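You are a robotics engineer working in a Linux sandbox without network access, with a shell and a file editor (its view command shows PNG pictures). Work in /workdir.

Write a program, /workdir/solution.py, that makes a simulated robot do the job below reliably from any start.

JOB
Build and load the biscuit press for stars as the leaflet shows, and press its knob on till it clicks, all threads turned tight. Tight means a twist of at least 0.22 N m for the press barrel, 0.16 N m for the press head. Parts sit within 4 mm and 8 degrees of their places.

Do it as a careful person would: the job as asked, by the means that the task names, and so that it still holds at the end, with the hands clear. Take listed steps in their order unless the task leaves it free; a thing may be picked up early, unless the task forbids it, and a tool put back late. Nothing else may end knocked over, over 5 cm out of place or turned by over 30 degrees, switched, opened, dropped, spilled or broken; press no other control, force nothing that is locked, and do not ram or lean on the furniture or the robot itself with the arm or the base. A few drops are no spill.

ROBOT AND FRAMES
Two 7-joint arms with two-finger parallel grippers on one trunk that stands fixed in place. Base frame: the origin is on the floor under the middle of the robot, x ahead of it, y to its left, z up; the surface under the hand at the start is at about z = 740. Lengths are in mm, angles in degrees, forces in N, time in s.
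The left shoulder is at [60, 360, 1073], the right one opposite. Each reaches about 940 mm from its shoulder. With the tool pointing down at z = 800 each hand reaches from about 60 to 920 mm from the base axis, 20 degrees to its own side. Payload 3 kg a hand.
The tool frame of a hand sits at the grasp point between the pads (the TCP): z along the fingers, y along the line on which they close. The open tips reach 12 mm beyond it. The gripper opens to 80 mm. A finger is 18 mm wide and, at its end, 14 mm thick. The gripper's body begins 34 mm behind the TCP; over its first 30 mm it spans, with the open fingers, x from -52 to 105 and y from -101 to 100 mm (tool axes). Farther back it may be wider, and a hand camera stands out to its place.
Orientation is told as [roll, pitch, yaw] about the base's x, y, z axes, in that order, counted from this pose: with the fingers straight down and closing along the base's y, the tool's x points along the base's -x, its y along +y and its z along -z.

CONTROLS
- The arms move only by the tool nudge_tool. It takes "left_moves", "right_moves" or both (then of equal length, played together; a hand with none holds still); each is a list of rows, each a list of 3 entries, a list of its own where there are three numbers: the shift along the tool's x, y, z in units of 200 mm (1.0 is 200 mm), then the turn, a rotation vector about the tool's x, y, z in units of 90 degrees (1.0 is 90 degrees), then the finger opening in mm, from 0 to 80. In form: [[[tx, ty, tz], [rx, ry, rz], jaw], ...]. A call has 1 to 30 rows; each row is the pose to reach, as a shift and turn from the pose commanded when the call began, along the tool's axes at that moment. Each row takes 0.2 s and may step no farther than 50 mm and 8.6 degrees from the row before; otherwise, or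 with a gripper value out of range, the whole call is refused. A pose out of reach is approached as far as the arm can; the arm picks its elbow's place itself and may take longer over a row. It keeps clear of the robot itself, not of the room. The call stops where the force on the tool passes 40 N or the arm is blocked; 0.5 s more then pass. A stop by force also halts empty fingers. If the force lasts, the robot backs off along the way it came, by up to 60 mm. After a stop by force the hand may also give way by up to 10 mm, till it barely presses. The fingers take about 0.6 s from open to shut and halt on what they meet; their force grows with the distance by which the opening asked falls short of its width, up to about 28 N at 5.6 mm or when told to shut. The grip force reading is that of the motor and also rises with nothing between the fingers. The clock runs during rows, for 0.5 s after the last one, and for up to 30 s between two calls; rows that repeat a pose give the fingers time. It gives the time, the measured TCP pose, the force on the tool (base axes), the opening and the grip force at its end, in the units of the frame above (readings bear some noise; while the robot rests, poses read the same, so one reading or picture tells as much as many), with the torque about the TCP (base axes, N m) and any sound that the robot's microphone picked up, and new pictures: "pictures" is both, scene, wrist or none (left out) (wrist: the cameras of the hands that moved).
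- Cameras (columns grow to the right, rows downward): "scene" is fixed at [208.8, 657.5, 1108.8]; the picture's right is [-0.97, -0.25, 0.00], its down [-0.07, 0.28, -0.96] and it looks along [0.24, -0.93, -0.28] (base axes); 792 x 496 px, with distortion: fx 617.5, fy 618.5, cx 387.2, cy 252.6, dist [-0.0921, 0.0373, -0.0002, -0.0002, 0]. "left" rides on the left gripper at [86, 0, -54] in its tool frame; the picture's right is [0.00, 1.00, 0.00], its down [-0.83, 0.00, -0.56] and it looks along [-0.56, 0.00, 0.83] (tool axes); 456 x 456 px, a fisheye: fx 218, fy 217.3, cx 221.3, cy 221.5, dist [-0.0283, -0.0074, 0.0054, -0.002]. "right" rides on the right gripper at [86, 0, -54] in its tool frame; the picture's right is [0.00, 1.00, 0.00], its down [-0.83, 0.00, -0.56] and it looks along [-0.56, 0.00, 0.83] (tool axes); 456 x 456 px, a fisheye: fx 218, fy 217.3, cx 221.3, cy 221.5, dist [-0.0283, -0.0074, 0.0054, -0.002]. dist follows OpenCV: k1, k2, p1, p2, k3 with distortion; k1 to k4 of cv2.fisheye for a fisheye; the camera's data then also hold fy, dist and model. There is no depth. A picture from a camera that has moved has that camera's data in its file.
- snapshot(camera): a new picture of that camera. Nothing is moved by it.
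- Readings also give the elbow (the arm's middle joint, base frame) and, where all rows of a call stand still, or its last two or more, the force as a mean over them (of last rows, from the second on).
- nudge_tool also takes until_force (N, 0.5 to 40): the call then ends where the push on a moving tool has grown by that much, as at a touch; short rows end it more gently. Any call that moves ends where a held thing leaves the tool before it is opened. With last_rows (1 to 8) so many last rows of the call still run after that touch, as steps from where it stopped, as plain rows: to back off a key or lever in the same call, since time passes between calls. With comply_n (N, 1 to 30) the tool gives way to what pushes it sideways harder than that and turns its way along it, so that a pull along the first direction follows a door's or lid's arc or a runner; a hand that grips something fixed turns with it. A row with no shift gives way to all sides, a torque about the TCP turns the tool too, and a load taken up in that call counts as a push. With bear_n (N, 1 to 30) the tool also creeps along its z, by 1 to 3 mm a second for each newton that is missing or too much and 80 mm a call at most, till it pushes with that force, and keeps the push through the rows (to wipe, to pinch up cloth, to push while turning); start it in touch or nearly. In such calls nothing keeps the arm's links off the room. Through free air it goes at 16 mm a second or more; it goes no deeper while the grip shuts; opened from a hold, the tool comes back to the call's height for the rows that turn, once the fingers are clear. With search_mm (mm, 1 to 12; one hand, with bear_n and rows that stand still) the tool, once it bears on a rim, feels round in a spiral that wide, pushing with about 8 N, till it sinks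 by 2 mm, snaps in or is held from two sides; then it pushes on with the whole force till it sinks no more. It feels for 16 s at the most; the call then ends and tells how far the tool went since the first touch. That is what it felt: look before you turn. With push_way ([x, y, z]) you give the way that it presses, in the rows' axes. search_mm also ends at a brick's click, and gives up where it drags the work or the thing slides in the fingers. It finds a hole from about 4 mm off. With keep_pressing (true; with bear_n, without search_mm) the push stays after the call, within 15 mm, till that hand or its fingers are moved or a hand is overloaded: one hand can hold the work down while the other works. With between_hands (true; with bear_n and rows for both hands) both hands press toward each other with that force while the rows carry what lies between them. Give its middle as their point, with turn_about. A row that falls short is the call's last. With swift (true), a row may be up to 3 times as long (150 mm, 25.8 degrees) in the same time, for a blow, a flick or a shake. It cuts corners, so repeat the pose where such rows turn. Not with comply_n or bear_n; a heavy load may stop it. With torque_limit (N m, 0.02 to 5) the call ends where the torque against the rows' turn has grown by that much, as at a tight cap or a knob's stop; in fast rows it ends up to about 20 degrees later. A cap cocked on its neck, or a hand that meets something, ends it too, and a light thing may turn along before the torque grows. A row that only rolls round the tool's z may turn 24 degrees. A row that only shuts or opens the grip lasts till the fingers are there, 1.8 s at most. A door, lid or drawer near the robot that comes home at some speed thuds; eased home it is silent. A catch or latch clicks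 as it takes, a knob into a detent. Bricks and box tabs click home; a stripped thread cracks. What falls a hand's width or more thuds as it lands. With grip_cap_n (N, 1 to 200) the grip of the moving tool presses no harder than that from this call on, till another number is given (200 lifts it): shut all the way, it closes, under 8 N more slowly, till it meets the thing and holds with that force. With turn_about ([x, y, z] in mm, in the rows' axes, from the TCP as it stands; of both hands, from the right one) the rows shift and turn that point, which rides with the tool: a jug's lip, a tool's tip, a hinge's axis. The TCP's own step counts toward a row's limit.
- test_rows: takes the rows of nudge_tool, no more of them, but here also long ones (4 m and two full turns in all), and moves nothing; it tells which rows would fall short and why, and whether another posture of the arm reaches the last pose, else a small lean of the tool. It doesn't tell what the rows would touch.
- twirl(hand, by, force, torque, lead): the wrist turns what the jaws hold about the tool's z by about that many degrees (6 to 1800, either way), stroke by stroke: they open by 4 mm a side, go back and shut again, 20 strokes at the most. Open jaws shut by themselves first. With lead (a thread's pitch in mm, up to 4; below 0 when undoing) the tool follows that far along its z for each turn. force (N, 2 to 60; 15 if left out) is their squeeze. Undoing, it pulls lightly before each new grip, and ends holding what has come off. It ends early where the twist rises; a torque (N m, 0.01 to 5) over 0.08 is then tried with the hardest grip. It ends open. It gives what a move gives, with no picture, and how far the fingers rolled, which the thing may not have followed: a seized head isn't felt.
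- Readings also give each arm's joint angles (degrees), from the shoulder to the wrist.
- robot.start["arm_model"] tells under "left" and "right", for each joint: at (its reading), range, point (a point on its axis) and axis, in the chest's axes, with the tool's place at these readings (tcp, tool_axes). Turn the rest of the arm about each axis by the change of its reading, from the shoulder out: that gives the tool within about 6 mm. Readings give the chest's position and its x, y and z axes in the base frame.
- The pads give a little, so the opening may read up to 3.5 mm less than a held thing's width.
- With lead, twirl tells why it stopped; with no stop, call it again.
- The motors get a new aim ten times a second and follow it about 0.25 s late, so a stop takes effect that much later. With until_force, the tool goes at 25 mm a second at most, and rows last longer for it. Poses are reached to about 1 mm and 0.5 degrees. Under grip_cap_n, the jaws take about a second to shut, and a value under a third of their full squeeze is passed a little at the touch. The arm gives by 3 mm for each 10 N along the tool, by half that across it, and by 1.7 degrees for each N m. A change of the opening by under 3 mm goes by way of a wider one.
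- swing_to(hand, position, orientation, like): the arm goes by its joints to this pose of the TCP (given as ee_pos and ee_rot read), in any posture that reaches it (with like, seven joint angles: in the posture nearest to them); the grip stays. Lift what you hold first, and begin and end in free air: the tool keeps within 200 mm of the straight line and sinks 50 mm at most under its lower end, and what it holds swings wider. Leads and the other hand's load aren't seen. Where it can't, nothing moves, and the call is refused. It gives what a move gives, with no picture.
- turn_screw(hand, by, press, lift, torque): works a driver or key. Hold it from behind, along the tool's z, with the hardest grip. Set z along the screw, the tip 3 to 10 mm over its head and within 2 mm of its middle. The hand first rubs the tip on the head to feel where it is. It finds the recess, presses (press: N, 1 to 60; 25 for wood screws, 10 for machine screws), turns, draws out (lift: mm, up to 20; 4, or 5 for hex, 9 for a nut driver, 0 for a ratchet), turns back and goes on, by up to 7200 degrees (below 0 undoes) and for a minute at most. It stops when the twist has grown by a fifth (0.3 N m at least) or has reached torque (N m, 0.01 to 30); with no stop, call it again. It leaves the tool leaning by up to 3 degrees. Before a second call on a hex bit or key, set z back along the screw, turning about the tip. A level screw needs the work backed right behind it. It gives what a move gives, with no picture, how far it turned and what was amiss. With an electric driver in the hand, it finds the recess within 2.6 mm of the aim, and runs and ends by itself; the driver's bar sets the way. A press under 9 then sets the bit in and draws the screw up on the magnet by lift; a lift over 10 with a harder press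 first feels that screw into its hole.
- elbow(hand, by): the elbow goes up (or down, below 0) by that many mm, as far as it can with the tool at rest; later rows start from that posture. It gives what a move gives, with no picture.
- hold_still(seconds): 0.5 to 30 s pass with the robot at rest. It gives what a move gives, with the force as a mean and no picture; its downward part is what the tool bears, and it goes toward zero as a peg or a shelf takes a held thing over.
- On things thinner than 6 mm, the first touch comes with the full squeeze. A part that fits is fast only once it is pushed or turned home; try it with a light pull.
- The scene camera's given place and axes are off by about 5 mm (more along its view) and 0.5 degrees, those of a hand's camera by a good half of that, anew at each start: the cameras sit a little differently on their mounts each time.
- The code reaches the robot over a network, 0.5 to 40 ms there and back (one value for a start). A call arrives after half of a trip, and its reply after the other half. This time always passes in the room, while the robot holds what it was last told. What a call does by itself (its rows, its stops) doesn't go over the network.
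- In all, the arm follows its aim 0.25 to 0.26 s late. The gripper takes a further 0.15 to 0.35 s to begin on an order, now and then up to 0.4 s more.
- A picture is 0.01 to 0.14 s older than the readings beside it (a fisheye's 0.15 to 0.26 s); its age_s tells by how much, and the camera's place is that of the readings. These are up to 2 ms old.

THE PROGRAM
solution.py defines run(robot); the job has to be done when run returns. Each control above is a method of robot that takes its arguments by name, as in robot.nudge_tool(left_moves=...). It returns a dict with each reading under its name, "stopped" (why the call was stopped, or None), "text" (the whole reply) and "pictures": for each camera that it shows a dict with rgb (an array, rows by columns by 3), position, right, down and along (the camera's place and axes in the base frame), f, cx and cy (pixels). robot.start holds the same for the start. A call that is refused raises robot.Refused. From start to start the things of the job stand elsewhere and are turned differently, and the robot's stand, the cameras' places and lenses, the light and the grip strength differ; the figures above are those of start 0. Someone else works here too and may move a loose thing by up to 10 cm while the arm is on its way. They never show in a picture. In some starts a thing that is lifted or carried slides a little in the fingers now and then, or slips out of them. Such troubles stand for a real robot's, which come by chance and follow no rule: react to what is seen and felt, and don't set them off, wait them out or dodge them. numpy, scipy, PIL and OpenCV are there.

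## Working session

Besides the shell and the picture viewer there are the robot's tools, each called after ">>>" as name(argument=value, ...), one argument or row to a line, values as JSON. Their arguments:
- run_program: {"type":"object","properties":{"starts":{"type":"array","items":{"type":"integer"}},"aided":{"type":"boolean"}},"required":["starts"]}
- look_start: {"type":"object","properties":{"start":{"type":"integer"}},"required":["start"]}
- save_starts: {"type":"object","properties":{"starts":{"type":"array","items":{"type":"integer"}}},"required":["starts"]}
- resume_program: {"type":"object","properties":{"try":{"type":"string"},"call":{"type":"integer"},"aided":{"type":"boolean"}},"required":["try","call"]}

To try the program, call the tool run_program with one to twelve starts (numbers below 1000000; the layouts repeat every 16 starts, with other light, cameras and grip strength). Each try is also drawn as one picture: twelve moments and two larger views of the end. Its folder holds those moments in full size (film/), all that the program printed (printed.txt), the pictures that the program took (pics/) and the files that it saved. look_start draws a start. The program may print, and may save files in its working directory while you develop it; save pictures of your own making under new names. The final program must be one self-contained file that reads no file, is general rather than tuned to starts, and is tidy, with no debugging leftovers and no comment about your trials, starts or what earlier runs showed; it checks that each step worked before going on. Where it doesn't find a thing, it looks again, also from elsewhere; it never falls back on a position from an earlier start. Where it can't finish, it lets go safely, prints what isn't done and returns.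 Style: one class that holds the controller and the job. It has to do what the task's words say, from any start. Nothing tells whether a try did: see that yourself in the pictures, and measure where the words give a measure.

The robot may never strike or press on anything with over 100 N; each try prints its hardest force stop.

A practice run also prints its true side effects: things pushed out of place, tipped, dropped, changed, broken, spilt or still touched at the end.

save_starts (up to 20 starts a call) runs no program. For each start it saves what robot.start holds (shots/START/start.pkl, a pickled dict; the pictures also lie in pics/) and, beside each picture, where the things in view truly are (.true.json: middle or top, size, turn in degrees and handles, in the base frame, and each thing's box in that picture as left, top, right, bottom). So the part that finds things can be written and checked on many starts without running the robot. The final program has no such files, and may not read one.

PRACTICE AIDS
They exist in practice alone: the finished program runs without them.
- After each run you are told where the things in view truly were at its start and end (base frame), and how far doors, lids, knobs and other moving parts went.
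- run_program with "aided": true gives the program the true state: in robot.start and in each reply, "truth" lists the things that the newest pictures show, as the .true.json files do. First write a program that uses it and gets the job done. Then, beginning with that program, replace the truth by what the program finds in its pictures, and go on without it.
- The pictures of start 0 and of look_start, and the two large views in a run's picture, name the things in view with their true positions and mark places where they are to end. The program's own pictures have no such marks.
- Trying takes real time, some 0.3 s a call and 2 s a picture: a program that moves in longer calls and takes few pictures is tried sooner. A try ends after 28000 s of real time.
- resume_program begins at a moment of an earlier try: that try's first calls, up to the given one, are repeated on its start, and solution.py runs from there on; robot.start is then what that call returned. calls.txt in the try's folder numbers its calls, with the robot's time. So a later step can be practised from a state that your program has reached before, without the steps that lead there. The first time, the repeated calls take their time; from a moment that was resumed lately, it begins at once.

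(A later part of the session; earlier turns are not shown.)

```bash
cd /workdir; cat $(ls -d runs/* | tail -1)/printed.txt | cut -c1-900 | grep -v "^left\|^chest"
```

```text
mv 1.6 [ 600. -200.  950.] err [-0.2 -2.8  2.1] [-0.1  0.1  0. ] None [0.7, -0.3, 0.6] [0.05, 0.01, -0.01]
   hold 2.6 [ 600. -200.  950.] err [-0.1 -2.6  1.7] [0. 0. 0.] None [0.3, -0.3, 0.1] [0.05, 0.02, 0.02]
   hold 5.1 [ 600. -200.  950.] err [-0.1 -2.7  1.8] [0. 0. 0.] None [1.0, 0.0, 0.3] [0.02, 0.02, -0.02]
mv 6.6 [ 450. -300.  950.] err [-3.7 -1.7 -0.7] [ 0.1 -0.2  0.1] None [0.3, -0.4, -0.1] [0.05, 0.0, 0.0]
   hold 7.6 [ 450. -300.  950.] err [-3.3 -1.2  0.2] [0. 0. 0.] None [-0.2, 0.0, 0.5] [0.03, -0.02, 0.0]
   hold 10.1 [ 450. -300.  950.] err [-3.3 -1.2  0.2] [0. 0. 0.] None [0.2, -0.7, 0.1] [0.0, 0.01, 0.01]
mv 11.0 [ 450. -300.  900.] err [-3.2  0.6 -0.5] [0. 0. 0.] None [-0.2, 0.0, 1.2] [-0.01, -0.06, 0.01]
   hold 12.0 [ 450. -300.  900.] err [-3.1  0.4 -0.5] [0. 0. 0.] None [-0.9, 0.4, -0.1] [0.0, -0.02, -0.03]
   hold 14.5 [ 450. -300.  900.] err [-3.1  0.4 -0.5] [0. 0. 0.] None [-0.3, -0.2, -0.6] [-0.01, -0.01, -0.01]
mv 15.2 [ 452. -300.  900.] err [-1.6  0.1 -1. ] [0. 0. 0.] None [-0.2, -0.2, 0.5] [0.03, 0.0, 0.02]
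   hold 16.2 [ 452. -300.  900.] err [-1.6  0.  -1. ] [0. 0. 0.] None [-0.1, -0.2, -1.2] [0.02, 0.03, -0.02]
   hold 18.7 [ 452. -300.  900.] err [-1.6  0.1 -1. ] [0. 0. 0.] None [0.0, 0.0, -0.3] [-0.01, 0.0, -0.01]
mv 19.4 [ 454. -300.  900.] err [-1.4  0.6 -1.1] [0. 0. 0.] None [-0.4, 1.2, -0.3] [0.02, 0.0, 0.0]
   hold 20.4 [ 454. -300.  900.] err [-1.4  0.6 -1.1] [0. 0. 0.] None [0.9, 0.1, 0.1] [-0.03, 0.01, 0.01]
   hold 22.9 [ 454. -300.  900.] err [-1.4  0.6 -1.1] [0. 0. 0.] None [0.0, -0.3, -0.1] [0.03, 0.02, -0.02]
mv 23.6 [ 454. -301.  900.] err [-1.2  0.6 -0.2] [0. 0. 0.] None [0.6, 0.3, -0.1] [-0.01, -0.01, 0.03]
   hold 24.6 [ 454. -301.  900.] err [-1.2  0.6 -0.2] [0. 0. 0.] None [-0.2, -0.8, -0.5] [-0.01, 0.01, 0.0]
   hold 27.1 [ 454. -301.  900.] err [-1.2  0.6 -0.2] [0. 0. 0.] None [-0.1, 0.9, 0.4] [-0.02, 0.05, -0.01]
mv 27.9 [ 454. -302.  900.] err [-1.   0.4  0. ] [0. 0. 0.] None [-0.4, -0.3, 0.6] [0.0, 0.04, -0.01]
   hold 28.9 [ 454. -302.  900.] err [-1.   0.5  0. ] [0. 0. 0.] None [-0.2, 0.2, 0.0] [0.03, 0.0, 0.0]
   hold 31.4 [ 454. -302.  900.] err [-1.   0.5  0. ] [0. 0. 0.] None [0.0, 0.2, 0.9] [-0.03, -0.03, -0.02]
mv 32.1 [ 454. -303.  900.] err [-0.7 -0.1 -0.1] [0. 0. 0.] None [-0.4, 0.3, -0.5] [-0.01, -0.02, 0.01]
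   hold 33.1 [ 454. -303.  900.] err [-0.7  0.  -0.1] [0. 0. 0.] None [1.0, 0.2, 0.9] [0.0, 0.0, 0.01]
   hold 35.6 [ 454. -303.  900.] err [-0.7  0.  -0.1] [0. 0. 0.] None [0.0, -0.8, 0.0] [0.01, -0.01, 0.0]
mv 36.3 [ 454. -303.  899.] err [-0.5 -0.4 -0.4] [0. 0. 0.] None [-0.1, 0.8, -0.9] [-0.01, 0.01, 0.01]
   hold 37.3 [ 454. -303.  899.] err [-0.6 -0.4 -0.6] [0. 0. 0.] None [0.1, -0.2, 0.5] [0.05, 0.04, 0.03]
   hold 39.8 [ 454. -303.  899.] err [-0.5 -0.4 -0.5] [0. 0. 0.] None [0.6, 0.0, -0.9] [0.01, 0.0, -0.01]
mv 40.5 [ 454. -303.  898.] err [ 0.3 -0.1 -0.6] [0. 0. 0.] None [0.0, 0.5, 0.1] [0.01, -0.02, -0.05]
   hold 41.5 [ 454. -303.  898.] err [ 0.4 -0.1 -0.5] [0. 0. 0.] None [-0.9, 0.0, 0.0] [0.0, 0.01, 0.01]
   hold 44.0 [ 454. -303.  898.] err [ 0.4 -0.1 -0.5] [0. 0. 0.] None [0.2, 0.8, -0.1] [0.01, 0.03, -0.03]
mv 44.7 [ 454. -303.  897.] err [-0.1 -0.2 -0.2] [0. 0. 0.] None [0.0, 1.0, -0.5] [-0.02, 0.0, -0.01]
   hold 45.7 [ 454. -303.  897.] err [ 0.  -0.1  0.1] [0. 0. 0.] None [0.7, -0.2, 0.8] [0.03, -0.07, -0.01]
   hold 48.2 [ 454. -303.  897.] err [ 0.  -0.1  0. ] [0. 0. 0.] None [-0.2, -0.1, 0.1] [0.02, 0.02, 0.01]
mv 48.9 [ 454. -303.  896.] err [-0.2  0.  -0.1] [0. 0. 0.] None [0.6, -0.5, 0.0] [-0.01, -0.01, 0.0]
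   hold 49.9 [ 454. -303.  896.] err [-0.1  0.   0.1] [0. 0. 0.] None [0.6, -0.5, 0.0] [0.0, -0.02, 0.04]
   hold 52.4 [ 454. -303.  896.] err [-0.1  0.   0. ] [0. 0. 0.] None [-0.9, -0.1, -0.2] [-0.02, 0.02, 0.01]
mv 53.1 [ 454. -302.  896.] err [ 0.4  0.4 -0.1] [0. 0. 0.] None [-0.3, 0.6, -0.2] [0.0, -0.03, 0.01]
   hold 54.1 [ 454. -302.  896.] err [0.5 0.3 0. ] [0. 0. 0.] None [0.6, 0.8, -0.7] [0.03, -0.02, 0.01]
   hold 56.6 [ 454. -302.  896.] err [ 0.5  0.3 -0.1] [0. 0. 0.] None [0.7, -0.9, -0.3] [-0.01, -0.02, -0.01]
mv 57.4 [ 454. -301.  896.] err [ 0.3  0.3 -0.1] [0. 0. 0.] None [0.7, -0.1, -0.1] [0.03, 0.03, 0.02]
   hold 58.4 [ 454. -301.  896.] err [0.3 0.2 0. ] [0. 0. 0.] None [0.1, -0.3, -0.1] [0.01, 0.02, 0.0]
   hold 60.9 [ 454. -301.  896.] err [ 0.3  0.2 -0.1] [0. 0. 0.] None [-0.3, -0.4, 0.1] [0.0, -0.05, 0.05]
mv 61.6 [ 454. -300.  896.] err [ 0.   0.1 -0.1] [0. 0. 0.] None [-0.3, -0.1, -0.4] [0.0, -0.01, -0.02]
   hold 62.6 [ 454. -300.  896.] err [0.1 0.1 0. ] [0. 0. 0.] None [1.0, 0.0, 0.5] [0.0, 0.01, -0.03]
   hold 65.1 [ 454. -300.  896.] err [ 0.1  0.1 -0.1] [0. 0. 0.] None [0.6, -0.2, -0.4] [-0.04, 0.01, -0.03]
mv 66.8 [ 454. -300.  896.] err [-0.5 -0.9 -0.1] [0.07 0.07 0.2 ] None [0.5, -0.4, -0.4] [0.01, -0.04, 0.0]
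   hold 67.8 [ 454. -300.  896.] err [-0.4 -0.6  0. ] [ 0.07  0.07 -0.1 ] None [-0.3, -0.3, 0.0] [-0.01, -0.01, -0.04]
   hold 70.3 [ 454. -300.  896.] err [-0.5 -0.6  0. ] [ 0.07  0.07 -0.1 ] None [-0.4, -0.6, -0.4] [0.0, 0.04, 0.03]
mv 72.0 [ 454. -300.  896.] err [-0.5 -0.4  0. ] [-0.   0.2  0.2] None [0.0, -0.2, -0.7] [0.01, 0.01, 0.0]
   hold 73.0 [ 454. -300.  896.] err [-0.6 -0.4  0.1] [-0.   0.1  0.1] None [-0.2, -0.8, -0.5] [0.02, -0.04, 0.01]
   hold 75.5 [ 454. -300.  896.] err [-0.6 -0.4  0.1] [-0.   0.1  0.1] None [-0.8, -0.5, -0.8] [-0.01, 0.01, 0.02]
mv 78.4 [ 454. -300.  896.] err [ 0.5  0.5 -0.3] [ 0.   0.  -0.3] None [1.1, -0.3, 0.1] [-0.02, 0.02, 0.02]
   hold 79.4 [ 454. -300.  896.] err [ 0.6  0.4 -0.1] [ 0.   0.  -0.1] None [-0.7, -0.3, 0.4] [-0.02, 0.02, 0.0]
   hold 81.9 [ 454. -300.  896.] err [ 0.5  0.4 -0.1] [ 0.   0.  -0.1] None [-0.1, -0.5, -1.0] [0.01, 0.01, 0.01]
mv 84.8 [ 454. -300.  896.] err [-0.3 -0.4 -0.8] [ 0.1  0.1 -0.4] None [0.7, 0.3, 0.6] [0.0, 0.0, -0.03]
   hold 85.8 [ 454. -300.  896.] err [-0.3 -0.2 -0.6] [ 0.1  0.1 -0.1] None [-0.1, 0.3, -0.5] [-0.01, 0.03, -0.04]
   hold 88.3 [ 454. -300.  896.] err [-0.3 -0.2 -0.6] [ 0.1  0.1 -0.2] None [0.2, -0.7, -0.7] [-0.02, 0.04, 0.0]
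mv 91.3 [ 454. -300.  896.] err [-1.6 -0.2  0.1] [-0.2 -0.2  0.4] None [-0.5, 0.2, 0.6] [0.01, -0.01, 0.0]
   hold 92.3 [ 454. -300.  896.] err [-1.7 -0.4  0. ] [-0.2 -0.1  0.1] None [0.1, 0.2, 0.1] [-0.01, 0.02, 0.0]
   hold 94.8 [ 454. -300.  896.] err [-1.7 -0.4  0. ] [-0.2 -0.1  0.1] None [0.0, 0.6, -0.4] [0.01, 0.02, -0.01]
mv 96.5 [ 500. -250.  950.] err [-1.4  1.2  1.2] [0.1 0.  0.1] None [0.4, -0.6, -0.3] [0.0, 0.01, -0.03]
   hold 97.5 [ 500. -250.  950.] err [-1.4  1.2  1.2] [0.1 0.  0.1] None [-0.4, 0.4, -0.4] [-0.04, 0.0, 0.02]
mv 99.6 [ 500. -350.  900.] err [-1.3  0.4  0. ] [0.2 0.  0.1] None [-0.5, 0.6, 0.3] [-0.01, -0.03, -0.01]
   hold 100.6 [ 500. -350.  900.] err [-1.2  0.6  0.1] [0.1 0.  0.1] None [-0.8, -0.3, -0.4] [-0.03, -0.01, 0.04]
time: 100.6
right_ee_pos: [498.8, -349.4, 900.1]
right_ee_rot: [0.1, 0.0, 0.1]
right_contact_force: [-0.8, -0.3, -0.4]
right_mean force: [-0.29, 0.11, -0.24]
right_moment: [-0.03, -0.01, 0.04]
right_width: 79.9
right_grasp_force: 0.1
right_joint angles: [0.2, -0.7, 1.1, 148.9, 0.2, 31.8, 1.1]
right_elbow: [135.5, -358.4, 1388.1]
{'stopped': None, 'text': 'every row is in reach', 'every row is in reach': '', 'pictures': {}}
{'stopped': None, 'text': 'right hand would fall short: row 1, 2, 3 (row 1: joint 6 at its end (1 is at the shoulder); short by 0.0 mm and 6.0 degrees; no clear posture reaches the last pose from here)', 'right hand would fall short': 'row 1, 2, 3 (row 1: joint 6 at its end (1 is at the shoulder); short by 0.0 mm and 6.0 degrees; no clear posture reaches the last pose from here)', 'pictures': {}}
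mv 101.7 [ 500. -350.  800.] err [2.8 1.5 0. ] [0.1 0.1 0.1] None [-0.4, -0.7, 0.5] [-0.01, 0.0, -0.01]
mv 104.0 [ 500. -350.  750.] err [ 1.8  0.9 12.1] [ 0.1  0.1 -0. ] stopped in row 2 (right hand): the force on the tool passed its limit at 40 N (the readings are from after the stop); the commanded pose is now the measured one [-0.4, -0.6, 1.1] [-0.04, 0.03, -0.01]
time: 104.0
right_ee_pos: [501.8, -349.1, 762.1]
right_ee_rot: [0.1, 0.1, 0.0]
right_contact_force: [-0.4, -0.6, 1.1]
right_moment: [-0.04, 0.03, -0.01]
right_width: 13.9
right_grasp_force: 0.1
right_joint angles: [0.6, 23.2, 0.6, 145.9, -0.7, 10.9, 1.8]
right_elbow: [261.0, -361.2, 1329.1]
right joints allow a turn about the tool's z of: [160.0, -260.0]
stops so far: 1, the hardest at 40 N
stopped in row 2 (right hand): the force on the tool passed its limit at 40 N (the readings are from after the stop); the commanded pose is now the measured one
   hold 105.0 [ 500. -350.  750.] err [ 1.8  0.8 12.1] [0.1 0.1 0.1] None [0.4, 1.1, 0.7] [0.01, -0.01, -0.01]
   hold 107.5 [ 500. -350.  750.] err [ 1.8  0.8 12.1] [0.1 0.1 0.1] None [0.0, -0.2, 0.1] [0.02, -0.01, -0.01]
mv 108.2 [ 501.8 -349.2  762.1] err [0. 0. 0.] [0. 0. 0.] None [0.1, -0.2, 0.1] [-0.02, -0.02, 0.02]
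   hold 109.2 [ 501.8 -349.2  762.1] err [0. 0. 0.] [0. 0. 0.] None [0.3, 0.4, 1.2] [-0.02, -0.01, 0.02]
mv 109.9 [ 501.8 -349.2  761.1] err [-0.2 -0.1  1. ] [ 0.  -0.1 -0. ] None [2.0, 0.9, 2.9] [-0.01, -0.03, -0.02]
   hold 110.9 [ 501.8 -349.2  761.1] err [-0.5 -0.2  1. ] [ 0.  -0.1 -0. ] None [1.9, 0.0, 2.9] [-0.01, -0.03, 0.03]
mv 111.6 [ 501.8 -349.2  760.1] err [-0.5 -0.2  2. ] [-0.1 -0.1  0. ] None [-1.6, -0.4, 6.2] [-0.06, -0.01, -0.02]
   hold 112.6 [ 501.8 -349.2  760.1] err [-0.5 -0.2  2. ] [-0.1 -0.1  0. ] None [-0.1, 0.6, 5.7] [-0.01, -0.01, 0.03]
mv 113.3 [ 501.8 -349.2  759.1] err [-0.5 -0.2  3. ] [-0.1 -0.1  0. ] None [-1.0, -0.2, 7.9] [-0.01, -0.03, 0.0]
   hold 114.3 [ 501.8 -349.2  759.1] err [-0.5 -0.2  3. ] [-0.1 -0.1  0. ] None [-1.0, 0.7, 7.9] [-0.05, 0.01, 0.03]
mv 115.0 [ 501.8 -349.2  758.1] err [-0.2 -0.1  4. ] [-0.1 -0.1  0. ] None [-5.5, -1.0, 16.0] [-0.05, 0.06, 0.05]
   hold 116.0 [ 501.8 -349.2  758.1] err [-0.2 -0.1  4. ] [-0.1 -0.1  0. ] None [-4.4, -0.2, 14.2] [-0.04, 0.04, 0.02]
mv 116.7 [ 501.8 -349.2  778.1] err [ 0.6  0.3 -2. ] [0. 0. 0.] None [-0.3, -1.6, -0.8] [0.0, 0.01, 0.0]
   hold 117.7 [ 501.8 -349.2  778.1] err [ 0.6  0.1 -1. ] [0. 0. 0.] None [-0.1, 0.5, 0.8] [0.0, -0.01, -0.02]
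mv 118.6 [ 501.8 -349.2  748.1] err [ 1.  -0.4 14.3] [-0.   0.2 -0.1] stopped in row 1 (right hand): the force on the tool passed its limit at 69 N (the readings are from after the stop); the commanded pose is now the measured one [-0.4, 0.0, -0.7] [-0.01, -0.05, -0.03]
time: 118.6
right_ee_pos: [502.8, -349.6, 762.4]
right_ee_rot: [0.1, 0.3, 0.0]
right_contact_force: [-0.4, 0.0, -0.7]
right_moment: [-0.01, -0.05, -0.03]
right_width: 0.1
right_grasp_force: 0.2
right_joint angles: [0.7, 23.2, 0.5, 145.6, -0.8, 11.4, 1.9]
right_elbow: [260.5, -354.7, 1330.1]
right joints allow a turn about the tool's z of: [160.0, -260.0]
stops so far: 2, the hardest at 69 N
stopped in row 1 (right hand): the force on the tool passed its limit at 69 N (the readings are from after the stop); the commanded pose is now the measured one
   hold 119.6 [ 501.8 -349.2  748.1] err [ 0.8 -0.4 14.1] [0. 0. 0.] None [-0.2, -0.4, 0.6] [0.05, 0.02, 0.0]
```

```bash
cd /workdir; mkdir -p dev; cat > dev/base.py <<'EOF'
import numpy as np, json
from scipy.spatial.transform import Rotation as Rot
R0=np.diag([-1.,1,-1]); Z=np.array([0,0,1.])
def ori(r=0,p=0,y=0): return Rot.from_euler('xyz',[r,p,y],degrees=True).as_matrix()@R0
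def rz(a): return Rot.from_euler('z',a,degrees=True).as_matrix()
class B:
    def __init__(s,robot):
        s.r=robot; s.last=robot.start; s.jaw={h:(80 if s.last[h+'_grasp_force']<5 else 0) for h in ('left','right')}
        s.cmd={h:s.pose(h) for h in s.jaw}; s.T={}; s.note(s.last)
    def note(s,res):
        s.last=res
        for t in res.get('truth') or []: s.T[t['name'].replace('press ','').replace('chilled ','')]=t
    def truth(s,*names):
        s.note(s.r.nudge_tool(left_moves=[[[0,0,0],[0,0,0],s.jaw['left']]],right_moves=[[[0,0,0],[0,0,0],s.jaw['right']]],pictures='both'))
        print('  TRUTH',[(n,s.T[n]['centre'],s.T[n]['yaw'],s.T[n]['tilt']) for n in names if n in s.T])
    def pose(s,h): return np.array(s.last[h+'_ee_pos'],float), ori(*s.last[h+'_ee_rot'])
    def rep(s,h,tag):
        L=s.last; extra=[l for l in L['text'].split('\n') if not l.startswith(('left','right','chest','time','stops so','truth'))]
        print(tag,L['time'],L[h+'_ee_pos'],L[h+'_ee_rot'],'F',L.get(h+'_mean force',L[h+'_contact_force']),'M',L[h+'_moment'],'w',L[h+'_width'],L[h+'_grasp_force'],' | '.join(e[:230] for e in extra))
    def path(s,h,poses,pic='none',**kw):
        p0,Ra=s.cmd[h]
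        rows=[[list(Ra.T@(p-p0)/200),list(Rot.from_matrix(Ra.T@R).as_rotvec(degrees=True)/90),s.jaw[h]] for p,R in poses]
        s.note(s.r.nudge_tool(**{h+'_moves':rows},pictures=pic,**kw))
        s.cmd[h]=poses[-1] if not (s.last['stopped'] or 'bear_n' in kw) else s.pose(h)
        return s.last['stopped']
    def move(s,h,p=None,R=None,jaw=None,step=35,turn=8,rest=0,tag=None,**kw):
        p0,Ra=s.cmd[h]
        p=p0 if p is None else np.array(p,float); R=Ra if R is None else R
        if jaw is not None: s.jaw[h]=jaw
        w=Rot.from_matrix(Ra.T@R).as_rotvec()
        n=max(1,int(np.ceil(max(np.linalg.norm(p-p0)/step,np.degrees(np.linalg.norm(w))/turn))))
        P=[(p0+(p-p0)*(i+1)/n,Ra@Rot.from_rotvec(w*(i+1)/n).as_matrix()) for i in range(n)]; P+=P[-1:]*rest
        st=None
        for k in range(0,len(P),30):
            st=s.path(h,P[k:k+30],**kw)
            if st: break
        if tag or st: s.rep(h,tag or 'STOP')
        return st
    def exact(s,h,p,R=None,tol=0.35,**kw):
        p=np.array(p,float); s.move(h,p,R,**kw)
        for k in range(6):
            e=p-s.pose(h)[0]
            if np.linalg.norm(e)<tol: break
            s.move(h,s.cmd[h][0]+0.7*e)
        print('   exact',k,np.round(p-s.pose(h)[0],1),np.round(s.cmd[h][0]-p,1))
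    def rel(s,h,d,**kw): return s.move(h,s.cmd[h][0]+np.array(d,float),**kw)
    def grip(s,h,jaw,**kw): s.move(h,jaw=jaw,rest=2,tag=f'grip{jaw}',**kw)
    def hold(s,h,t=0.5):
        s.note(s.r.hold_still(seconds=t)); s.rep(h,'   hold')
    def call(s,h,name,**kw):
        s.note(getattr(s.r,name)(hand=h,**kw)); s.cmd[h]=s.pose(h); s.rep(h,name)
EOF
cat > dev/e1.py <<'EOF'
def run(robot):
    b=B(robot); h='right'; C=lambda n:np.array(b.T[n]['centre'])
    b.move('left',[450,420,1045])
    d=C('star disc'); ring=C('nose ring')
    b.move(h,[d[0],d[1],900]); b.move(h,jaw=62); b.exact(h,[d[0],d[1],790]); b.exact(h,[d[0],d[1],772.8],step=5)
    b.grip(h,0); b.rel(h,[0,0,40],step=10,pic='both',tag='lift')
    b.move(h,[ring[0],ring[1],820]); b.exact(h,[ring[0],ring[1],783],step=10)
    b.rel(h,[0,0,-9],step=0.7,until_force=3,tag='down'); b.truth('star disc','nose ring')
    b.grip(h,56); b.rel(h,[0,0,40],step=10); b.truth('star disc','nose ring')
    d=C('barrel'); b.move(h,[ring[0],ring[1],930],jaw=80); b.move(h,[d[0],d[1],900]); b.exact(h,[d[0],d[1],835],step=10)
    b.grip(h,0); b.rel(h,[0,0,60],step=10,tag='lift'); b.hold(h,2)
    b.move(h,[ring[0],ring[1],900]); b.exact(h,[ring[0],ring[1],863],step=10); b.truth('barrel','nose ring')
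    b.rel(h,[0,0,-18],step=0.7,until_force=3,tag='down'); b.truth('barrel','nose ring','star disc')
EOF
cat dev/base.py dev/e1.py > solution.py
```

```text
(no output)
```

>>> run_program(
  starts=[0],
  aided=true,
)

```text
start 0: the program ran to its end; ended at 65 s after 55 calls; force stops 0; side effects: press barrel is still touched; picture: runs/004_start0/film.png
truly, at the start (base frame, mm): nose ring middle [560.0, -15.0, 752.0], turned -135.0 degrees; star disc middle [389.0, 113.0, 761.0], turned 89.0 degrees; chilled green dough middle [353.0, -66.0, 760.0], turned -157.0 degrees; chilled pink dough middle [566.0, -98.0, 760.0], turned 84.0 degrees; press piston middle [427.0, -403.0, 798.0], turned -54.0 degrees; press barrel middle [628.0, -392.0, 795.0], turned -143.0 degrees; press head middle [441.0, -196.0, 753.0], turned -172.0 degrees; press knob middle [601.0, -174.0, 755.0], turned -96.0 degrees; parts board middle [480.0, -335.0, 745.0], turned -90.0 degrees; bar disc middle [569.0, 111.0, 761.0], turned 89.0 degrees; cross disc middle [479.0, 112.0, 761.0], turned 89.0 degrees; press leaflet middle [775.0, -92.0, 873.0], turned -91.0 degrees; disc board middle [480.0, 154.0, 749.0], turned -91.0 degrees
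truly, at the end (base frame, mm): nose ring middle [559.0, -15.0, 752.0], turned -135.0 degrees; star disc middle [559.0, -14.0, 751.0], turned 89.0 degrees; chilled green dough middle [353.0, -66.0, 760.0], turned -157.0 degrees; chilled pink dough middle [566.0, -98.0, 760.0], turned 84.0 degrees; press piston middle [427.0, -403.0, 798.0], turned -54.0 degrees; press barrel middle [559.0, -15.0, 815.0], turned -143.0 degrees; press head middle [441.0, -196.0, 753.0], turned -172.0 degrees; press knob middle [601.0, -174.0, 755.0], turned -96.0 degrees; bar disc middle [569.0, 111.0, 761.0], turned 89.0 degrees; cross disc middle [479.0, 112.0, 761.0], turned 89.0 degrees; disc board middle [480.0, 154.0, 749.0], turned -91.0 degrees; press leaflet middle [775.0, -92.0, 873.0], turned -91.0 degrees; parts board middle [480.0, -335.0, 745.0], turned -90.0 degrees; folded blue t-shirt middle [642.0, 671.0, 771.0], turned -89.0 degrees; folded navy t-shirt middle [645.0, 675.0, 750.0], turned -91.0 degrees
   exact 5 [-0.2  0.6  0. ] [-0.2  0.1  0.2]
   exact 5 [ 0.3 -0.7  0.4] [0.6 1.  0.6]
grip0 19.9 [388.7, 113.7, 772.3] [-0.1, 0.0, 0.0] F [-0.11, 0.22, 0.08] M [0.0, -0.02, -0.01] w 47.5 28.0 
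lift 21.2 [389.1, 113.3, 813.6] [-0.1, 0.0, 0.0] F [0.2, 0.1, -0.5] M [0.02, 0.0, 0.0] w 47.5 28.3 
   exact 5 [0.8 0.2 0.9] [ 0.5  0.4 -0.6]
down 31.8 [560.7, -14.9, 776.4] [-0.1, 0.0, 0.0] F [-1.5, 0.5, 0.7] M [0.01, -0.01, 0.0] w 47.5 28.5 stopped in row 13 (right hand): the force on the tool changed by as much as was asked; the commanded pose now lies on the row's line, as far along as the tool got
  TRUTH [('star disc', [561.0, -15.0, 765.0], 89.0, 0), ('nose ring', [560.0, -14.0, 752.0], -135.0, 0)]
grip56 34.1 [560.8, -14.8, 776.4] [-0.1, 0.0, 0.0] F [-0.05, 0.25, -0.11] M [-0.02, -0.01, -0.01] w 55.6 0.0 
  TRUTH [('star disc', [561.0, -15.0, 751.0], 89.0, 0), ('nose ring', [560.0, -14.0, 752.0], -135.0, 0)]
   exact 5 [-0.5 -0.3  0.3] [ 0.1 -0.2  2.3]
grip0 47.8 [628.4, -391.6, 835.4] [-0.1, 0.1, 0.1] F [-0.08, 0.04, 0.02] M [-0.01, 0.02, -0.01] w 49.2 27.8 
lift 49.5 [627.8, -392.0, 897.3] [-0.1, 0.1, 0.1] F [0.1, -0.1, -1.3] M [0.05, 0.01, 0.02] w 49.2 27.6 
   hold 52.0 [627.7, -392.0, 897.2] [-0.1, 0.1, 0.1] F [0.02, 0.03, -0.52] M [0.04, 0.02, 0.0] w 49.2 28.0 
   exact 5 [ 0.7 -1.1 -0.4] [-0.1  0.7  1.4]
  TRUTH [('barrel', [559.0, -14.0, 823.0], -143.0, 0), ('nose ring', [560.0, -14.0, 752.0], -135.0, 0)]
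down 64.5 [559.9, -16.0, 855.2] [0.0, 0.0, 0.1] F [1.1, 0.1, -0.3] M [0.01, 0.01, -0.01] w 49.2 28.0 stopped in row 15 (right hand): the force on the tool changed by as much as was asked; the commanded pose now lies on the row's line, as far along as the tool got
  TRUTH [('barrel', [559.0, -15.0, 815.0], -143.0, 0), ('nose ring', [559.0, -15.0, 752.0], -135.0, 0), ('star disc', [559.0, -14.0, 751.0], 89.0, 0)]
```

```bash
cd /workdir; cat > dev/e2.py <<'EOF'
def run(robot):
    b=B(robot); h='right'; C=lambda n:np.array(b.T[n]['centre'])
    def turn(a,**kw):
        n=int(np.ceil(abs(a)/8)); 
        rows=[[[0,0,0],[0,0,a*(i+1)/n/90],0] for i in range(n)]
        b.note(robot.nudge_tool(right_moves=rows,**kw)); b.cmd[h]=b.pose(h); b.rep(h,f'turn{a}')
    for k in range(7):
        turn(90,bear_n=10,torque_limit=0.3); b.truth('barrel','nose ring')
        b.grip(h,60); R=b.cmd[h][1]; b.move(h,R=ori(0,0,0)); b.grip(h,0)
EOF
cat dev/base.py dev/e2.py > solution.py
```

```text
(no output)
```

>>> resume_program(
  try="runs/004_start0",
  call=55,
  aided=true,
)

```text
start 0: the program ran to its end; ended at 135 s after 35 calls; force stops 0; side effects: press barrel is still touched; picture: runs/005_start0/film.png
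truly, at the start (base frame, mm): nose ring middle [560.0, -15.0, 752.0], turned -135.0 degrees; star disc middle [389.0, 113.0, 761.0], turned 89.0 degrees; chilled green dough middle [353.0, -66.0, 760.0], turned -157.0 degrees; chilled pink dough middle [566.0, -98.0, 760.0], turned 84.0 degrees; press piston middle [427.0, -403.0, 798.0], turned -54.0 degrees; press barrel middle [628.0, -392.0, 795.0], turned -143.0 degrees; press head middle [441.0, -196.0, 753.0], turned -172.0 degrees; press knob middle [601.0, -174.0, 755.0], turned -96.0 degrees; parts board middle [480.0, -335.0, 745.0], turned -90.0 degrees; bar disc middle [569.0, 111.0, 761.0], turned 89.0 degrees; cross disc middle [479.0, 112.0, 761.0], turned 89.0 degrees; press leaflet middle [775.0, -92.0, 873.0], turned -91.0 degrees; disc board middle [480.0, 154.0, 749.0], turned -91.0 degrees
truly, at the end (base frame, mm): nose ring middle [563.0, -15.0, 752.0], turned -149.0 degrees; star disc middle [562.0, -14.0, 751.0], turned 79.0 degrees; chilled green dough middle [353.0, -66.0, 760.0], turned -157.0 degrees; chilled pink dough middle [566.0, -98.0, 760.0], turned 84.0 degrees; press piston middle [427.0, -403.0, 798.0], turned -54.0 degrees; press barrel middle [563.0, -15.0, 813.0], turned -73.0 degrees; press head middle [441.0, -196.0, 753.0], turned -172.0 degrees; press knob middle [601.0, -174.0, 755.0], turned -96.0 degrees; bar disc middle [569.0, 111.0, 761.0], turned 89.0 degrees; cross disc middle [479.0, 112.0, 761.0], turned 89.0 degrees; disc board middle [480.0, 154.0, 749.0], turned -91.0 degrees; press leaflet middle [775.0, -92.0, 873.0], turned -91.0 degrees; parts board middle [480.0, -335.0, 745.0], turned -90.0 degrees; folded blue t-shirt middle [642.0, 671.0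, 771.0], turned -89.0 degrees; folded navy t-shirt middle [645.0, 675.0, 750.0], turned -91.0 degrees
 -0.01] w 49.0 28.1 
  TRUTH [('barrel', [560.0, -14.0, 814.0], 36.0, 0), ('nose ring', [561.0, -14.0, 752.0], -142.0, 0)]
grip60 81.3 [560.4, -14.1, 847.9] [-0.1, -0.1, -90.3] F [-0.08, 0.17, -0.05] M [0.0, 0.01, -0.01] w 60.1 0.1 
grip0 85.7 [559.7, -15.0, 843.6] [-0.3, 0.0, 0.1] F [-0.05, 0.32, 1.71] M [-0.06, 0.03, 0.02] w 48.8 28.0 
turn90 88.6 [561.4, -14.7, 842.8] [0.2, -0.1, -90.3] F [1.1, -0.8, 11.3] M [-0.07, 0.14, -0.04] w 48.8 27.9 
  TRUTH [('barrel', [562.0, -16.0, 813.0], -54.0, 1), ('nose ring', [562.0, -16.0, 752.0], -148.0, 0)]
grip60 91.2 [561.4, -14.6, 842.8] [0.1, -0.2, -90.2] F [-0.08, 0.04, -0.14] M [-0.02, 0.05, -0.01] w 60.1 0.0 
grip0 95.7 [559.8, -14.8, 836.5] [-0.1, -0.1, 0.2] F [-0.01, -0.1, 0.08] M [0.05, 0.0, -0.03] w 48.9 27.6 
turn90 98.6 [562.1, -13.7, 835.5] [0.2, -0.1, -89.6] F [2.4, 0.1, 9.7] M [-0.15, -0.06, 0.03] w 48.9 27.7 
  TRUTH [('barrel', [562.0, -16.0, 812.0], -144.0, 0), ('nose ring', [562.0, -16.0, 752.0], -154.0, 0)]
grip60 101.2 [561.8, -13.5, 835.5] [0.1, -0.1, -89.6] F [0.18, -0.17, 0.03] M [0.02, 0.01, 0.0] w 60.1 0.0 
grip0 105.6 [560.7, -15.0, 833.6] [0.1, -0.1, -0.1] F [-0.61, -0.64, 7.98] M [0.02, -0.18, -0.01] w 49.7 28.3 
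turn90 108.5 [562.0, -14.4, 833.0] [0.1, -0.2, -90.1] F [0.5, -0.4, 10.1] M [-0.07, -0.02, -0.03] w 49.7 28.0 
  TRUTH [('barrel', [562.0, -18.0, 812.0], -156.0, 0), ('nose ring', [562.0, -18.0, 752.0], -150.0, 0)]
grip60 111.0 [561.8, -14.5, 833.1] [0.1, -0.2, -90.0] F [-0.04, -0.12, 0.26] M [0.01, 0.03, 0.02] w 59.7 0.1 
grip0 115.6 [560.6, -15.1, 833.6] [0.0, -0.1, -0.3] F [-1.97, -3.49, 13.97] M [-0.14, -0.05, 0.0] w 49.6 28.3 
turn90 118.5 [560.8, -14.7, 832.9] [0.0, 0.2, -90.0] F [0.9, 1.4, 8.8] M [-0.28, -0.15, -0.01] w 49.6 28.2 
  TRUTH [('barrel', [561.0, -18.0, 812.0], -158.0, 0), ('nose ring', [561.0, -18.0, 752.0], -151.0, 0)]
grip60 121.0 [560.9, -14.9, 832.9] [0.0, 0.1, -90.0] F [-0.03, 0.26, 0.43] M [-0.03, 0.04, 0.01] w 59.8 0.1 
grip0 125.4 [559.9, -14.8, 833.5] [0.0, 0.0, -0.2] F [-0.4, -2.44, 11.66] M [-0.1, -0.22, -0.03] w 50.0 27.7 
turn90 128.3 [561.0, -13.3, 832.7] [0.0, 0.0, -90.1] F [0.9, 0.9, 9.8] M [-0.11, -0.09, -0.01] w 50.0 28.1 
  TRUTH [('barrel', [561.0, -16.0, 812.0], -161.0, 0), ('nose ring', [561.0, -16.0, 752.0], -149.0, 0)]
grip60 130.9 [560.8, -13.4, 832.8] [0.0, -0.1, -90.1] F [-0.14, -0.03, 0.15] M [0.03, 0.01, -0.01] w 59.9 0.0 
grip0 135.3 [559.6, -14.8, 833.5] [0.0, 0.0, -0.1] F [-1.6, -2.29, 12.13] M [-0.25, -0.14, 0.02] w 49.2 28.8
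```

```bash
cd /workdir; cat $(ls -d runs/* | tail -1)/printed.txt | grep -v ^grip | cut -c1-330
```

```text
turn90 68.1 [560.2, -14.3, 854.5] [0.0, 0.3, -89.7] F [-1.3, 0.4, 8.1] M [-0.1, 0.05, -0.04] w 48.9 28.0 
  TRUTH [('barrel', [560.0, -14.0, 814.0], 127.0, 0), ('nose ring', [560.0, -14.0, 752.0], -140.0, 0)]
turn90 78.6 [560.2, -14.0, 847.9] [-0.1, -0.1, -90.2] F [0.0, 0.2, 8.8] M [-0.07, 0.2, -0.01] w 49.0 28.1 
  TRUTH [('barrel', [560.0, -14.0, 814.0], 36.0, 0), ('nose ring', [561.0, -14.0, 752.0], -142.0, 0)]
turn90 88.6 [561.4, -14.7, 842.8] [0.2, -0.1, -90.3] F [1.1, -0.8, 11.3] M [-0.07, 0.14, -0.04] w 48.8 27.9 
  TRUTH [('barrel', [562.0, -16.0, 813.0], -54.0, 1), ('nose ring', [562.0, -16.0, 752.0], -148.0, 0)]
turn90 98.6 [562.1, -13.7, 835.5] [0.2, -0.1, -89.6] F [2.4, 0.1, 9.7] M [-0.15, -0.06, 0.03] w 48.9 27.7 
  TRUTH [('barrel', [562.0, -16.0, 812.0], -144.0, 0), ('nose ring', [562.0, -16.0, 752.0], -154.0, 0)]
turn90 108.5 [562.0, -14.4, 833.0] [0.1, -0.2, -90.1] F [0.5, -0.4, 10.1] M [-0.07, -0.02, -0.03] w 49.7 28.0 
  TRUTH [('barrel', [562.0, -18.0, 812.0], -156.0, 0), ('nose ring', [562.0, -18.0, 752.0], -150.0, 0)]
turn90 118.5 [560.8, -14.7, 832.9] [0.0, 0.2, -90.0] F [0.9, 1.4, 8.8] M [-0.28, -0.15, -0.01] w 49.6 28.2 
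  TRUTH [('barrel', [561.0, -18.0, 812.0], -158.0, 0), ('nose ring', [561.0, -18.0, 752.0], -151.0, 0)]
turn90 128.3 [561.0, -13.3, 832.7] [0.0, 0.0, -90.1] F [0.9, 0.9, 9.8] M [-0.11, -0.09, -0.01] w 50.0 28.1 
  TRUTH [('barrel', [561.0, -16.0, 812.0], -161.0, 0), ('nose ring', [561.0, -16.0, 752.0], -149.0, 0)]
```

```bash
cd /workdir; cat > dev/e2.py <<'EOF'
def run(robot):
    b=B(robot); h='right'; C=lambda n:np.array(b.T[n]['centre'])
    def turn(a,step=8,**kw):
        n=int(np.ceil(abs(a)/step)); 
        rows=[[[0,0,0],[0,0,a*(i+1)/n/90],0] for i in range(n)]
        b.note(robot.nudge_tool(right_moves=rows,**kw)); b.cmd[h]=b.pose(h); b.rep(h,f'turn{a}')
    turn(90,bear_n=6); b.cmd[h]=(b.cmd[h][0]-[0,0,2],b.cmd[h][1]); b.rel(h,[0,0,2])
    b.call(h,'twirl',by=450,force=25,lead=3,torque=0.08); b.truth('barrel','nose ring')
    b.grip(h,60); b.move(h,R=ori(0,0,60)); b.grip(h,0)
    for k in range(8):
        turn(30,step=4,bear_n=25,torque_limit=0.3); b.truth('barrel','nose ring')
EOF
cat dev/base.py dev/e2.py > solution.py
```

```text
(no output)
```

>>> resume_program(
  try="runs/004_start0",
  call=55,
  aided=true,
)

```text
start 0: the program ran to its end; ended at 137 s after 23 calls; force stops 0; side effects: press barrel is still touched; picture: runs/006_start0/film.png
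truly, at the start (base frame, mm): nose ring middle [560.0, -15.0, 752.0], turned -135.0 degrees; star disc middle [389.0, 113.0, 761.0], turned 89.0 degrees; chilled green dough middle [353.0, -66.0, 760.0], turned -157.0 degrees; chilled pink dough middle [566.0, -98.0, 760.0], turned 84.0 degrees; press piston middle [427.0, -403.0, 798.0], turned -54.0 degrees; press barrel middle [628.0, -392.0, 795.0], turned -143.0 degrees; press head middle [441.0, -196.0, 753.0], turned -172.0 degrees; press knob middle [601.0, -174.0, 755.0], turned -96.0 degrees; parts board middle [480.0, -335.0, 745.0], turned -90.0 degrees; bar disc middle [569.0, 111.0, 761.0], turned 89.0 degrees; cross disc middle [479.0, 112.0, 761.0], turned 89.0 degrees; press leaflet middle [775.0, -92.0, 873.0], turned -91.0 degrees; disc board middle [480.0, 154.0, 749.0], turned -91.0 degrees
truly, at the end (base frame, mm): nose ring middle [557.0, -16.0, 752.0], turned 136.0 degrees; star disc middle [558.0, -16.0, 751.0], turned 0.0 degrees; chilled green dough middle [353.0, -66.0, 760.0], turned -157.0 degrees; chilled pink dough middle [566.0, -98.0, 760.0], turned 84.0 degrees; press piston middle [427.0, -403.0, 798.0], turned -54.0 degrees; press barrel middle [557.0, -16.0, 813.0], turned -153.0 degrees; press head middle [441.0, -196.0, 753.0], turned -172.0 degrees; press knob middle [601.0, -174.0, 755.0], turned -96.0 degrees; bar disc middle [569.0, 111.0, 761.0], turned 89.0 degrees; cross disc middle [479.0, 112.0, 761.0], turned 89.0 degrees; disc board middle [480.0, 154.0, 749.0], turned -91.0 degrees; press leaflet middle [775.0, -92.0, 873.0], turned -91.0 degrees; parts board middle [480.0, -335.0, 745.0], turned -90.0 degrees; folded blue t-shirt middle [642.0, 671.0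, 771.0], turned -89.0 degrees; folded navy t-shirt middle [645.0, 675.0, 750.0], turned -91.0 degrees
turn90 68.1 [559.7, -14.8, 854.6] [0.0, 0.1, -90.2] F [0.4, -0.4, 5.0] M [0.09, 0.1, 0.03] w 48.9 27.6 
twirl 110.2 [557.1, -16.7, 853.9] [-0.5, -0.1, -0.5] F [0.1, -0.05, -0.16] M [0.02, 0.03, -0.02] w 74.1 0.0 fingers rolled: 450.0 | strokes: 4
  TRUTH [('barrel', [558.0, -17.0, 814.0], 35.0, 0), ('nose ring', [558.0, -17.0, 752.0], 137.0, 0)]
grip60 113.5 [557.1, -16.6, 853.9] [-0.5, -0.1, -0.5] F [-0.22, 0.07, -0.22] M [-0.01, 0.0, 0.02] w 60.3 0.1 
grip0 117.1 [557.5, -17.2, 853.4] [0.3, 0.0, 60.3] F [-0.18, 0.02, 0.18] M [0.02, -0.01, 0.02] w 49.8 28.2 
turn30 119.2 [559.0, -15.8, 853.1] [0.1, -0.8, 30.4] F [-5.4, -4.2, 25.3] M [-0.07, -0.05, 0.01] w 49.8 28.4 
  TRUTH [('barrel', [559.0, -16.0, 814.0], 5.0, 1), ('nose ring', [558.0, -16.0, 752.0], 136.0, 1)]
turn30 122.1 [558.9, -15.3, 852.7] [0.1, -0.5, 0.3] F [-3.9, -1.9, 24.7] M [-0.11, -0.13, -0.05] w 49.8 28.2 
  TRUTH [('barrel', [559.0, -15.0, 814.0], -25.0, 1), ('nose ring', [559.0, -15.0, 752.0], 135.0, 0)]
turn30 124.9 [558.4, -15.1, 851.8] [0.4, -0.4, -29.8] F [-3.5, -0.9, 24.4] M [-0.21, 0.02, 0.03] w 49.8 27.9 
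  TRUTH [('barrel', [559.0, -15.0, 813.0], -55.0, 0), ('nose ring', [559.0, -15.0, 752.0], 135.0, 0)]
turn30 127.7 [558.6, -14.9, 851.5] [0.3, -0.2, -59.6] F [-3.9, 0.4, 25.2] M [-0.14, 0.04, -0.02] w 49.8 28.4 
  TRUTH [('barrel', [559.0, -15.0, 813.0], -85.0, 0), ('nose ring', [559.0, -15.0, 752.0], 134.0, 0)]
turn30 130.6 [558.9, -14.8, 850.9] [0.2, 0.5, -89.8] F [-3.4, -0.5, 25.0] M [-0.14, 0.03, 0.0] w 49.8 28.2 
  TRUTH [('barrel', [559.0, -15.0, 813.0], -115.0, 0), ('nose ring', [559.0, -15.0, 752.0], 134.0, 0)]
turn30 133.4 [559.4, -15.0, 850.1] [-0.2, 0.5, -119.7] F [-2.8, 3.0, 22.5] M [-0.1, -0.05, 0.05] w 49.8 28.2 
  TRUTH [('barrel', [559.0, -15.0, 813.0], -145.0, 0), ('nose ring', [559.0, -15.0, 752.0], 134.0, 0)]
turn30 135.1 [558.0, -15.1, 849.2] [-0.1, 0.4, -126.8] F [-2.2, 3.9, 22.5] M [-0.08, 0.08, -0.03] w 49.8 27.9 
  TRUTH [('barrel', [557.0, -17.0, 813.0], -153.0, 0), ('nose ring', [557.0, -16.0, 752.0], 136.0, 0)]
turn30 136.5 [557.8, -16.5, 847.8] [0.2, 0.4, -126.8] F [-3.5, 0.9, 19.7] M [0.0, -0.01, -0.01] w 49.6 28.1 
  TRUTH [('barrel', [557.0, -16.0, 813.0], -153.0, 0), ('nose ring', [557.0, -16.0, 752.0], 136.0, 0)]
```

```bash
cd /workdir; cat $(ls -d runs/* | tail -1)/printed.txt | head -12 | cut -c1-430
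```

```text
turn90 68.1 [559.7, -14.8, 854.6] [0.0, 0.1, -90.2] F [0.4, -0.4, 5.0] M [0.09, 0.1, 0.03] w 48.9 27.6 
twirl 110.2 [557.1, -16.7, 853.9] [-0.5, -0.1, -0.5] F [0.1, -0.05, -0.16] M [0.02, 0.03, -0.02] w 74.1 0.0 fingers rolled: 450.0 | strokes: 4
  TRUTH [('barrel', [558.0, -17.0, 814.0], 35.0, 0), ('nose ring', [558.0, -17.0, 752.0], 137.0, 0)]
grip60 113.5 [557.1, -16.6, 853.9] [-0.5, -0.1, -0.5] F [-0.22, 0.07, -0.22] M [-0.01, 0.0, 0.02] w 60.3 0.1 
grip0 117.1 [557.5, -17.2, 853.4] [0.3, 0.0, 60.3] F [-0.18, 0.02, 0.18] M [0.02, -0.01, 0.02] w 49.8 28.2 
turn30 119.2 [559.0, -15.8, 853.1] [0.1, -0.8, 30.4] F [-5.4, -4.2, 25.3] M [-0.07, -0.05, 0.01] w 49.8 28.4 
  TRUTH [('barrel', [559.0, -16.0, 814.0], 5.0, 1), ('nose ring', [558.0, -16.0, 752.0], 136.0, 1)]
turn30 122.1 [558.9, -15.3, 852.7] [0.1, -0.5, 0.3] F [-3.9, -1.9, 24.7] M [-0.11, -0.13, -0.05] w 49.8 28.2 
  TRUTH [('barrel', [559.0, -15.0, 814.0], -25.0, 1), ('nose ring', [559.0, -15.0, 752.0], 135.0, 0)]
turn30 124.9 [558.4, -15.1, 851.8] [0.4, -0.4, -29.8] F [-3.5, -0.9, 24.4] M [-0.21, 0.02, 0.03] w 49.8 27.9 
  TRUTH [('barrel', [559.0, -15.0, 813.0], -55.0, 0), ('nose ring', [559.0, -15.0, 752.0], 135.0, 0)]
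turn30 127.7 [558.6, -14.9, 851.5] [0.3, -0.2, -59.6] F [-3.9, 0.4, 25.2] M [-0.14, 0.04, -0.02] w 49.8 28.4 
```

```bash
cd /workdir; cat > dev/e2.py <<'EOF'
def run(robot):
    b=B(robot); h='right'; C=lambda n:np.array(b.T[n]['centre'])
    def turn(a,step=8,pre=2,post=0,**kw):
        n=int(np.ceil(abs(a)/step)); 
        rows=[[[0,0,0],[0,0,0],0]]*pre+[[[0,0,0],[0,0,a*(i+1)/n/90],0] for i in range(n)]; rows+=rows[-1:]*post
        b.note(robot.nudge_tool(right_moves=rows,**kw)); b.cmd[h]=b.pose(h); b.rep(h,f'turn{a}')
    def regrip(yaw):
        p=b.pose(h)[0]
        b.move(h,b.cmd[h][0]+[0,0,5]); b.move(h,jaw=62,rest=2); b.move(h,R=ori(0,0,0)); b.exact(h,[p[0],p[1],850],ori(0,0,yaw),tol=0.7); b.move(h,jaw=0,rest=2)
    turn(90,bear_n=15)
    for k in range(3):
        regrip(90); turn(180,bear_n=20,torque_limit=0.2); b.truth('barrel','nose ring')
    regrip(90)
    for k in range(8):
        turn(20,step=3,bear_n=28,torque_limit=0.4,post=2); b.truth('barrel','nose ring')
EOF
cat dev/base.py dev/e2.py > solution.py
```

```text
(no output)
```

>>> resume_program(
  try="runs/004_start0",
  call=55,
  aided=true,
)

```text
start 0: the program ran to its end; ended at 171 s after 63 calls; force stops 0; side effects: press barrel is still touched; picture: runs/007_start0/film.png
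truly, at the start (base frame, mm): nose ring middle [560.0, -15.0, 752.0], turned -135.0 degrees; star disc middle [389.0, 113.0, 761.0], turned 89.0 degrees; chilled green dough middle [353.0, -66.0, 760.0], turned -157.0 degrees; chilled pink dough middle [566.0, -98.0, 760.0], turned 84.0 degrees; press piston middle [427.0, -403.0, 798.0], turned -54.0 degrees; press barrel middle [628.0, -392.0, 795.0], turned -143.0 degrees; press head middle [441.0, -196.0, 753.0], turned -172.0 degrees; press knob middle [601.0, -174.0, 755.0], turned -96.0 degrees; parts board middle [480.0, -335.0, 745.0], turned -90.0 degrees; bar disc middle [569.0, 111.0, 761.0], turned 89.0 degrees; cross disc middle [479.0, 112.0, 761.0], turned 89.0 degrees; press leaflet middle [775.0, -92.0, 873.0], turned -91.0 degrees; disc board middle [480.0, 154.0, 749.0], turned -91.0 degrees
truly, at the end (base frame, mm): nose ring middle [567.0, -5.0, 752.0], turned 159.0 degrees; star disc middle [568.0, -5.0, 751.0], turned 23.0 degrees; chilled green dough middle [353.0, -66.0, 760.0], turned -157.0 degrees; chilled pink dough middle [566.0, -98.0, 760.0], turned 84.0 degrees; press piston middle [427.0, -403.0, 798.0], turned -54.0 degrees; press barrel middle [567.0, -5.0, 809.0], turned 144.0 degrees; press head middle [441.0, -196.0, 753.0], turned -172.0 degrees; press knob middle [601.0, -174.0, 755.0], turned -96.0 degrees; bar disc middle [569.0, 111.0, 761.0], turned 89.0 degrees; cross disc middle [479.0, 112.0, 761.0], turned 89.0 degrees; disc board middle [480.0, 154.0, 749.0], turned -91.0 degrees; press leaflet middle [775.0, -92.0, 873.0], turned -91.0 degrees; parts board middle [480.0, -335.0, 745.0], turned -90.0 degrees; folded blue t-shirt middle [642.0, 671.0, 771.0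], turned -89.0 degrees; folded navy t-shirt middle [645.0, 675.0, 750.0], turned -91.0 degrees
act 5 [-0.4  0.5  0. ] [0.9 0.3 7.1]
turn180 88.7 [561.6, -12.5, 847.9] [0.3, 0.1, -90.1] F [-2.6, -0.3, 20.0] M [-0.11, -0.01, 0.0] w 49.0 27.8 
  TRUTH [('barrel', [562.0, -12.0, 813.0], -54.0, 0), ('nose ring', [562.0, -12.0, 752.0], -142.0, 0)]
   exact 5 [ 0.   0.2 -0.6] [ 1.4  2.2 11.2]
turn180 109.1 [562.8, -10.4, 848.9] [0.1, 0.1, -90.0] F [-2.8, 1.3, 19.5] M [-0.1, 0.02, 0.02] w 49.1 28.3 
  TRUTH [('barrel', [563.0, -11.0, 811.0], 125.0, 0), ('nose ring', [563.0, -11.0, 752.0], -146.0, 0)]
   exact 5 [ 0.3  0.3 -0.4] [ 1.3  2.6 11.1]
turn180 128.8 [563.5, -8.6, 848.8] [-0.1, 0.1, -89.9] F [-4.0, -0.1, 18.2] M [-0.1, -0.04, -0.02] w 48.9 27.6 
  TRUTH [('barrel', [563.0, -8.0, 810.0], -55.0, 0), ('nose ring', [563.0, -8.0, 752.0], -151.0, 0)]
   exact 3 [-0.5 -0.1  0.1] [0.7 1.7 9.7]
turn20 144.1 [564.9, -6.4, 849.4] [0.0, 0.1, 69.8] F [-5.72, -3.81, 27.6] M [0.07, 0.16, 0.02] w 48.8 28.3 
  TRUTH [('barrel', [565.0, -7.0, 810.0], -76.0, 1), ('nose ring', [564.0, -8.0, 752.0], -151.0, 1)]
turn20 147.5 [565.2, -6.5, 849.1] [-0.1, -0.2, 49.7] F [-5.89, -3.74, 27.57] M [-0.04, 0.09, 0.03] w 48.8 27.9 
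  TRUTH [('barrel', [565.0, -7.0, 810.0], -96.0, 1), ('nose ring', [565.0, -7.0, 752.0], -152.0, 1)]
turn20 151.0 [565.9, -6.1, 848.7] [-0.2, -0.3, 29.6] F [-5.68, -3.4, 27.35] M [0.14, 0.0, 0.03] w 48.8 27.8 
  TRUTH [('barrel', [566.0, -6.0, 810.0], -116.0, 1), ('nose ring', [565.0, -7.0, 752.0], -152.0, 1)]
turn20 154.4 [565.9, -6.3, 848.2] [0.0, -0.4, 9.9] F [-4.39, -3.19, 27.47] M [-0.08, -0.14, -0.04] w 48.8 27.2 
  TRUTH [('barrel', [566.0, -6.0, 809.0], -136.0, 0), ('nose ring', [565.0, -7.0, 752.0], -152.0, 0)]
turn20 157.9 [565.7, -6.4, 847.9] [0.0, -0.4, -10.4] F [-5.87, -3.85, 28.85] M [-0.19, -0.01, 0.0] w 48.8 27.2 
  TRUTH [('barrel', [566.0, -6.0, 809.0], -156.0, 0), ('nose ring', [565.0, -6.0, 752.0], -153.0, 0)]
turn20 162.5 [567.7, -5.0, 847.7] [0.2, -0.3, -29.9] F [0.91, 0.72, 27.71] M [-0.21, -0.05, 0.22] w 48.8 27.9 
  TRUTH [('barrel', [568.0, -5.0, 809.0], -176.0, 0), ('nose ring', [568.0, -5.0, 752.0], -162.0, 0)]
turn20 166.4 [567.3, -5.9, 846.0] [0.4, -0.3, -49.8] F [-1.54, -2.4, 28.83] M [-0.12, 0.11, 0.11] w 48.8 27.9 
  TRUTH [('barrel', [567.0, -6.0, 809.0], 165.0, 0), ('nose ring', [567.0, -6.0, 752.0], 179.0, 0)]
turn20 170.6 [567.0, -5.5, 845.2] [0.1, 0.0, -69.9] F [-1.22, -0.97, 28.22] M [-0.12, 0.15, 0.26] w 48.8 27.5 
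  TRUTH [('barrel', [567.0, -5.0, 809.0], 144.0, 0), ('nose ring', [567.0, -5.0, 752.0], 159.0, 0)]
```

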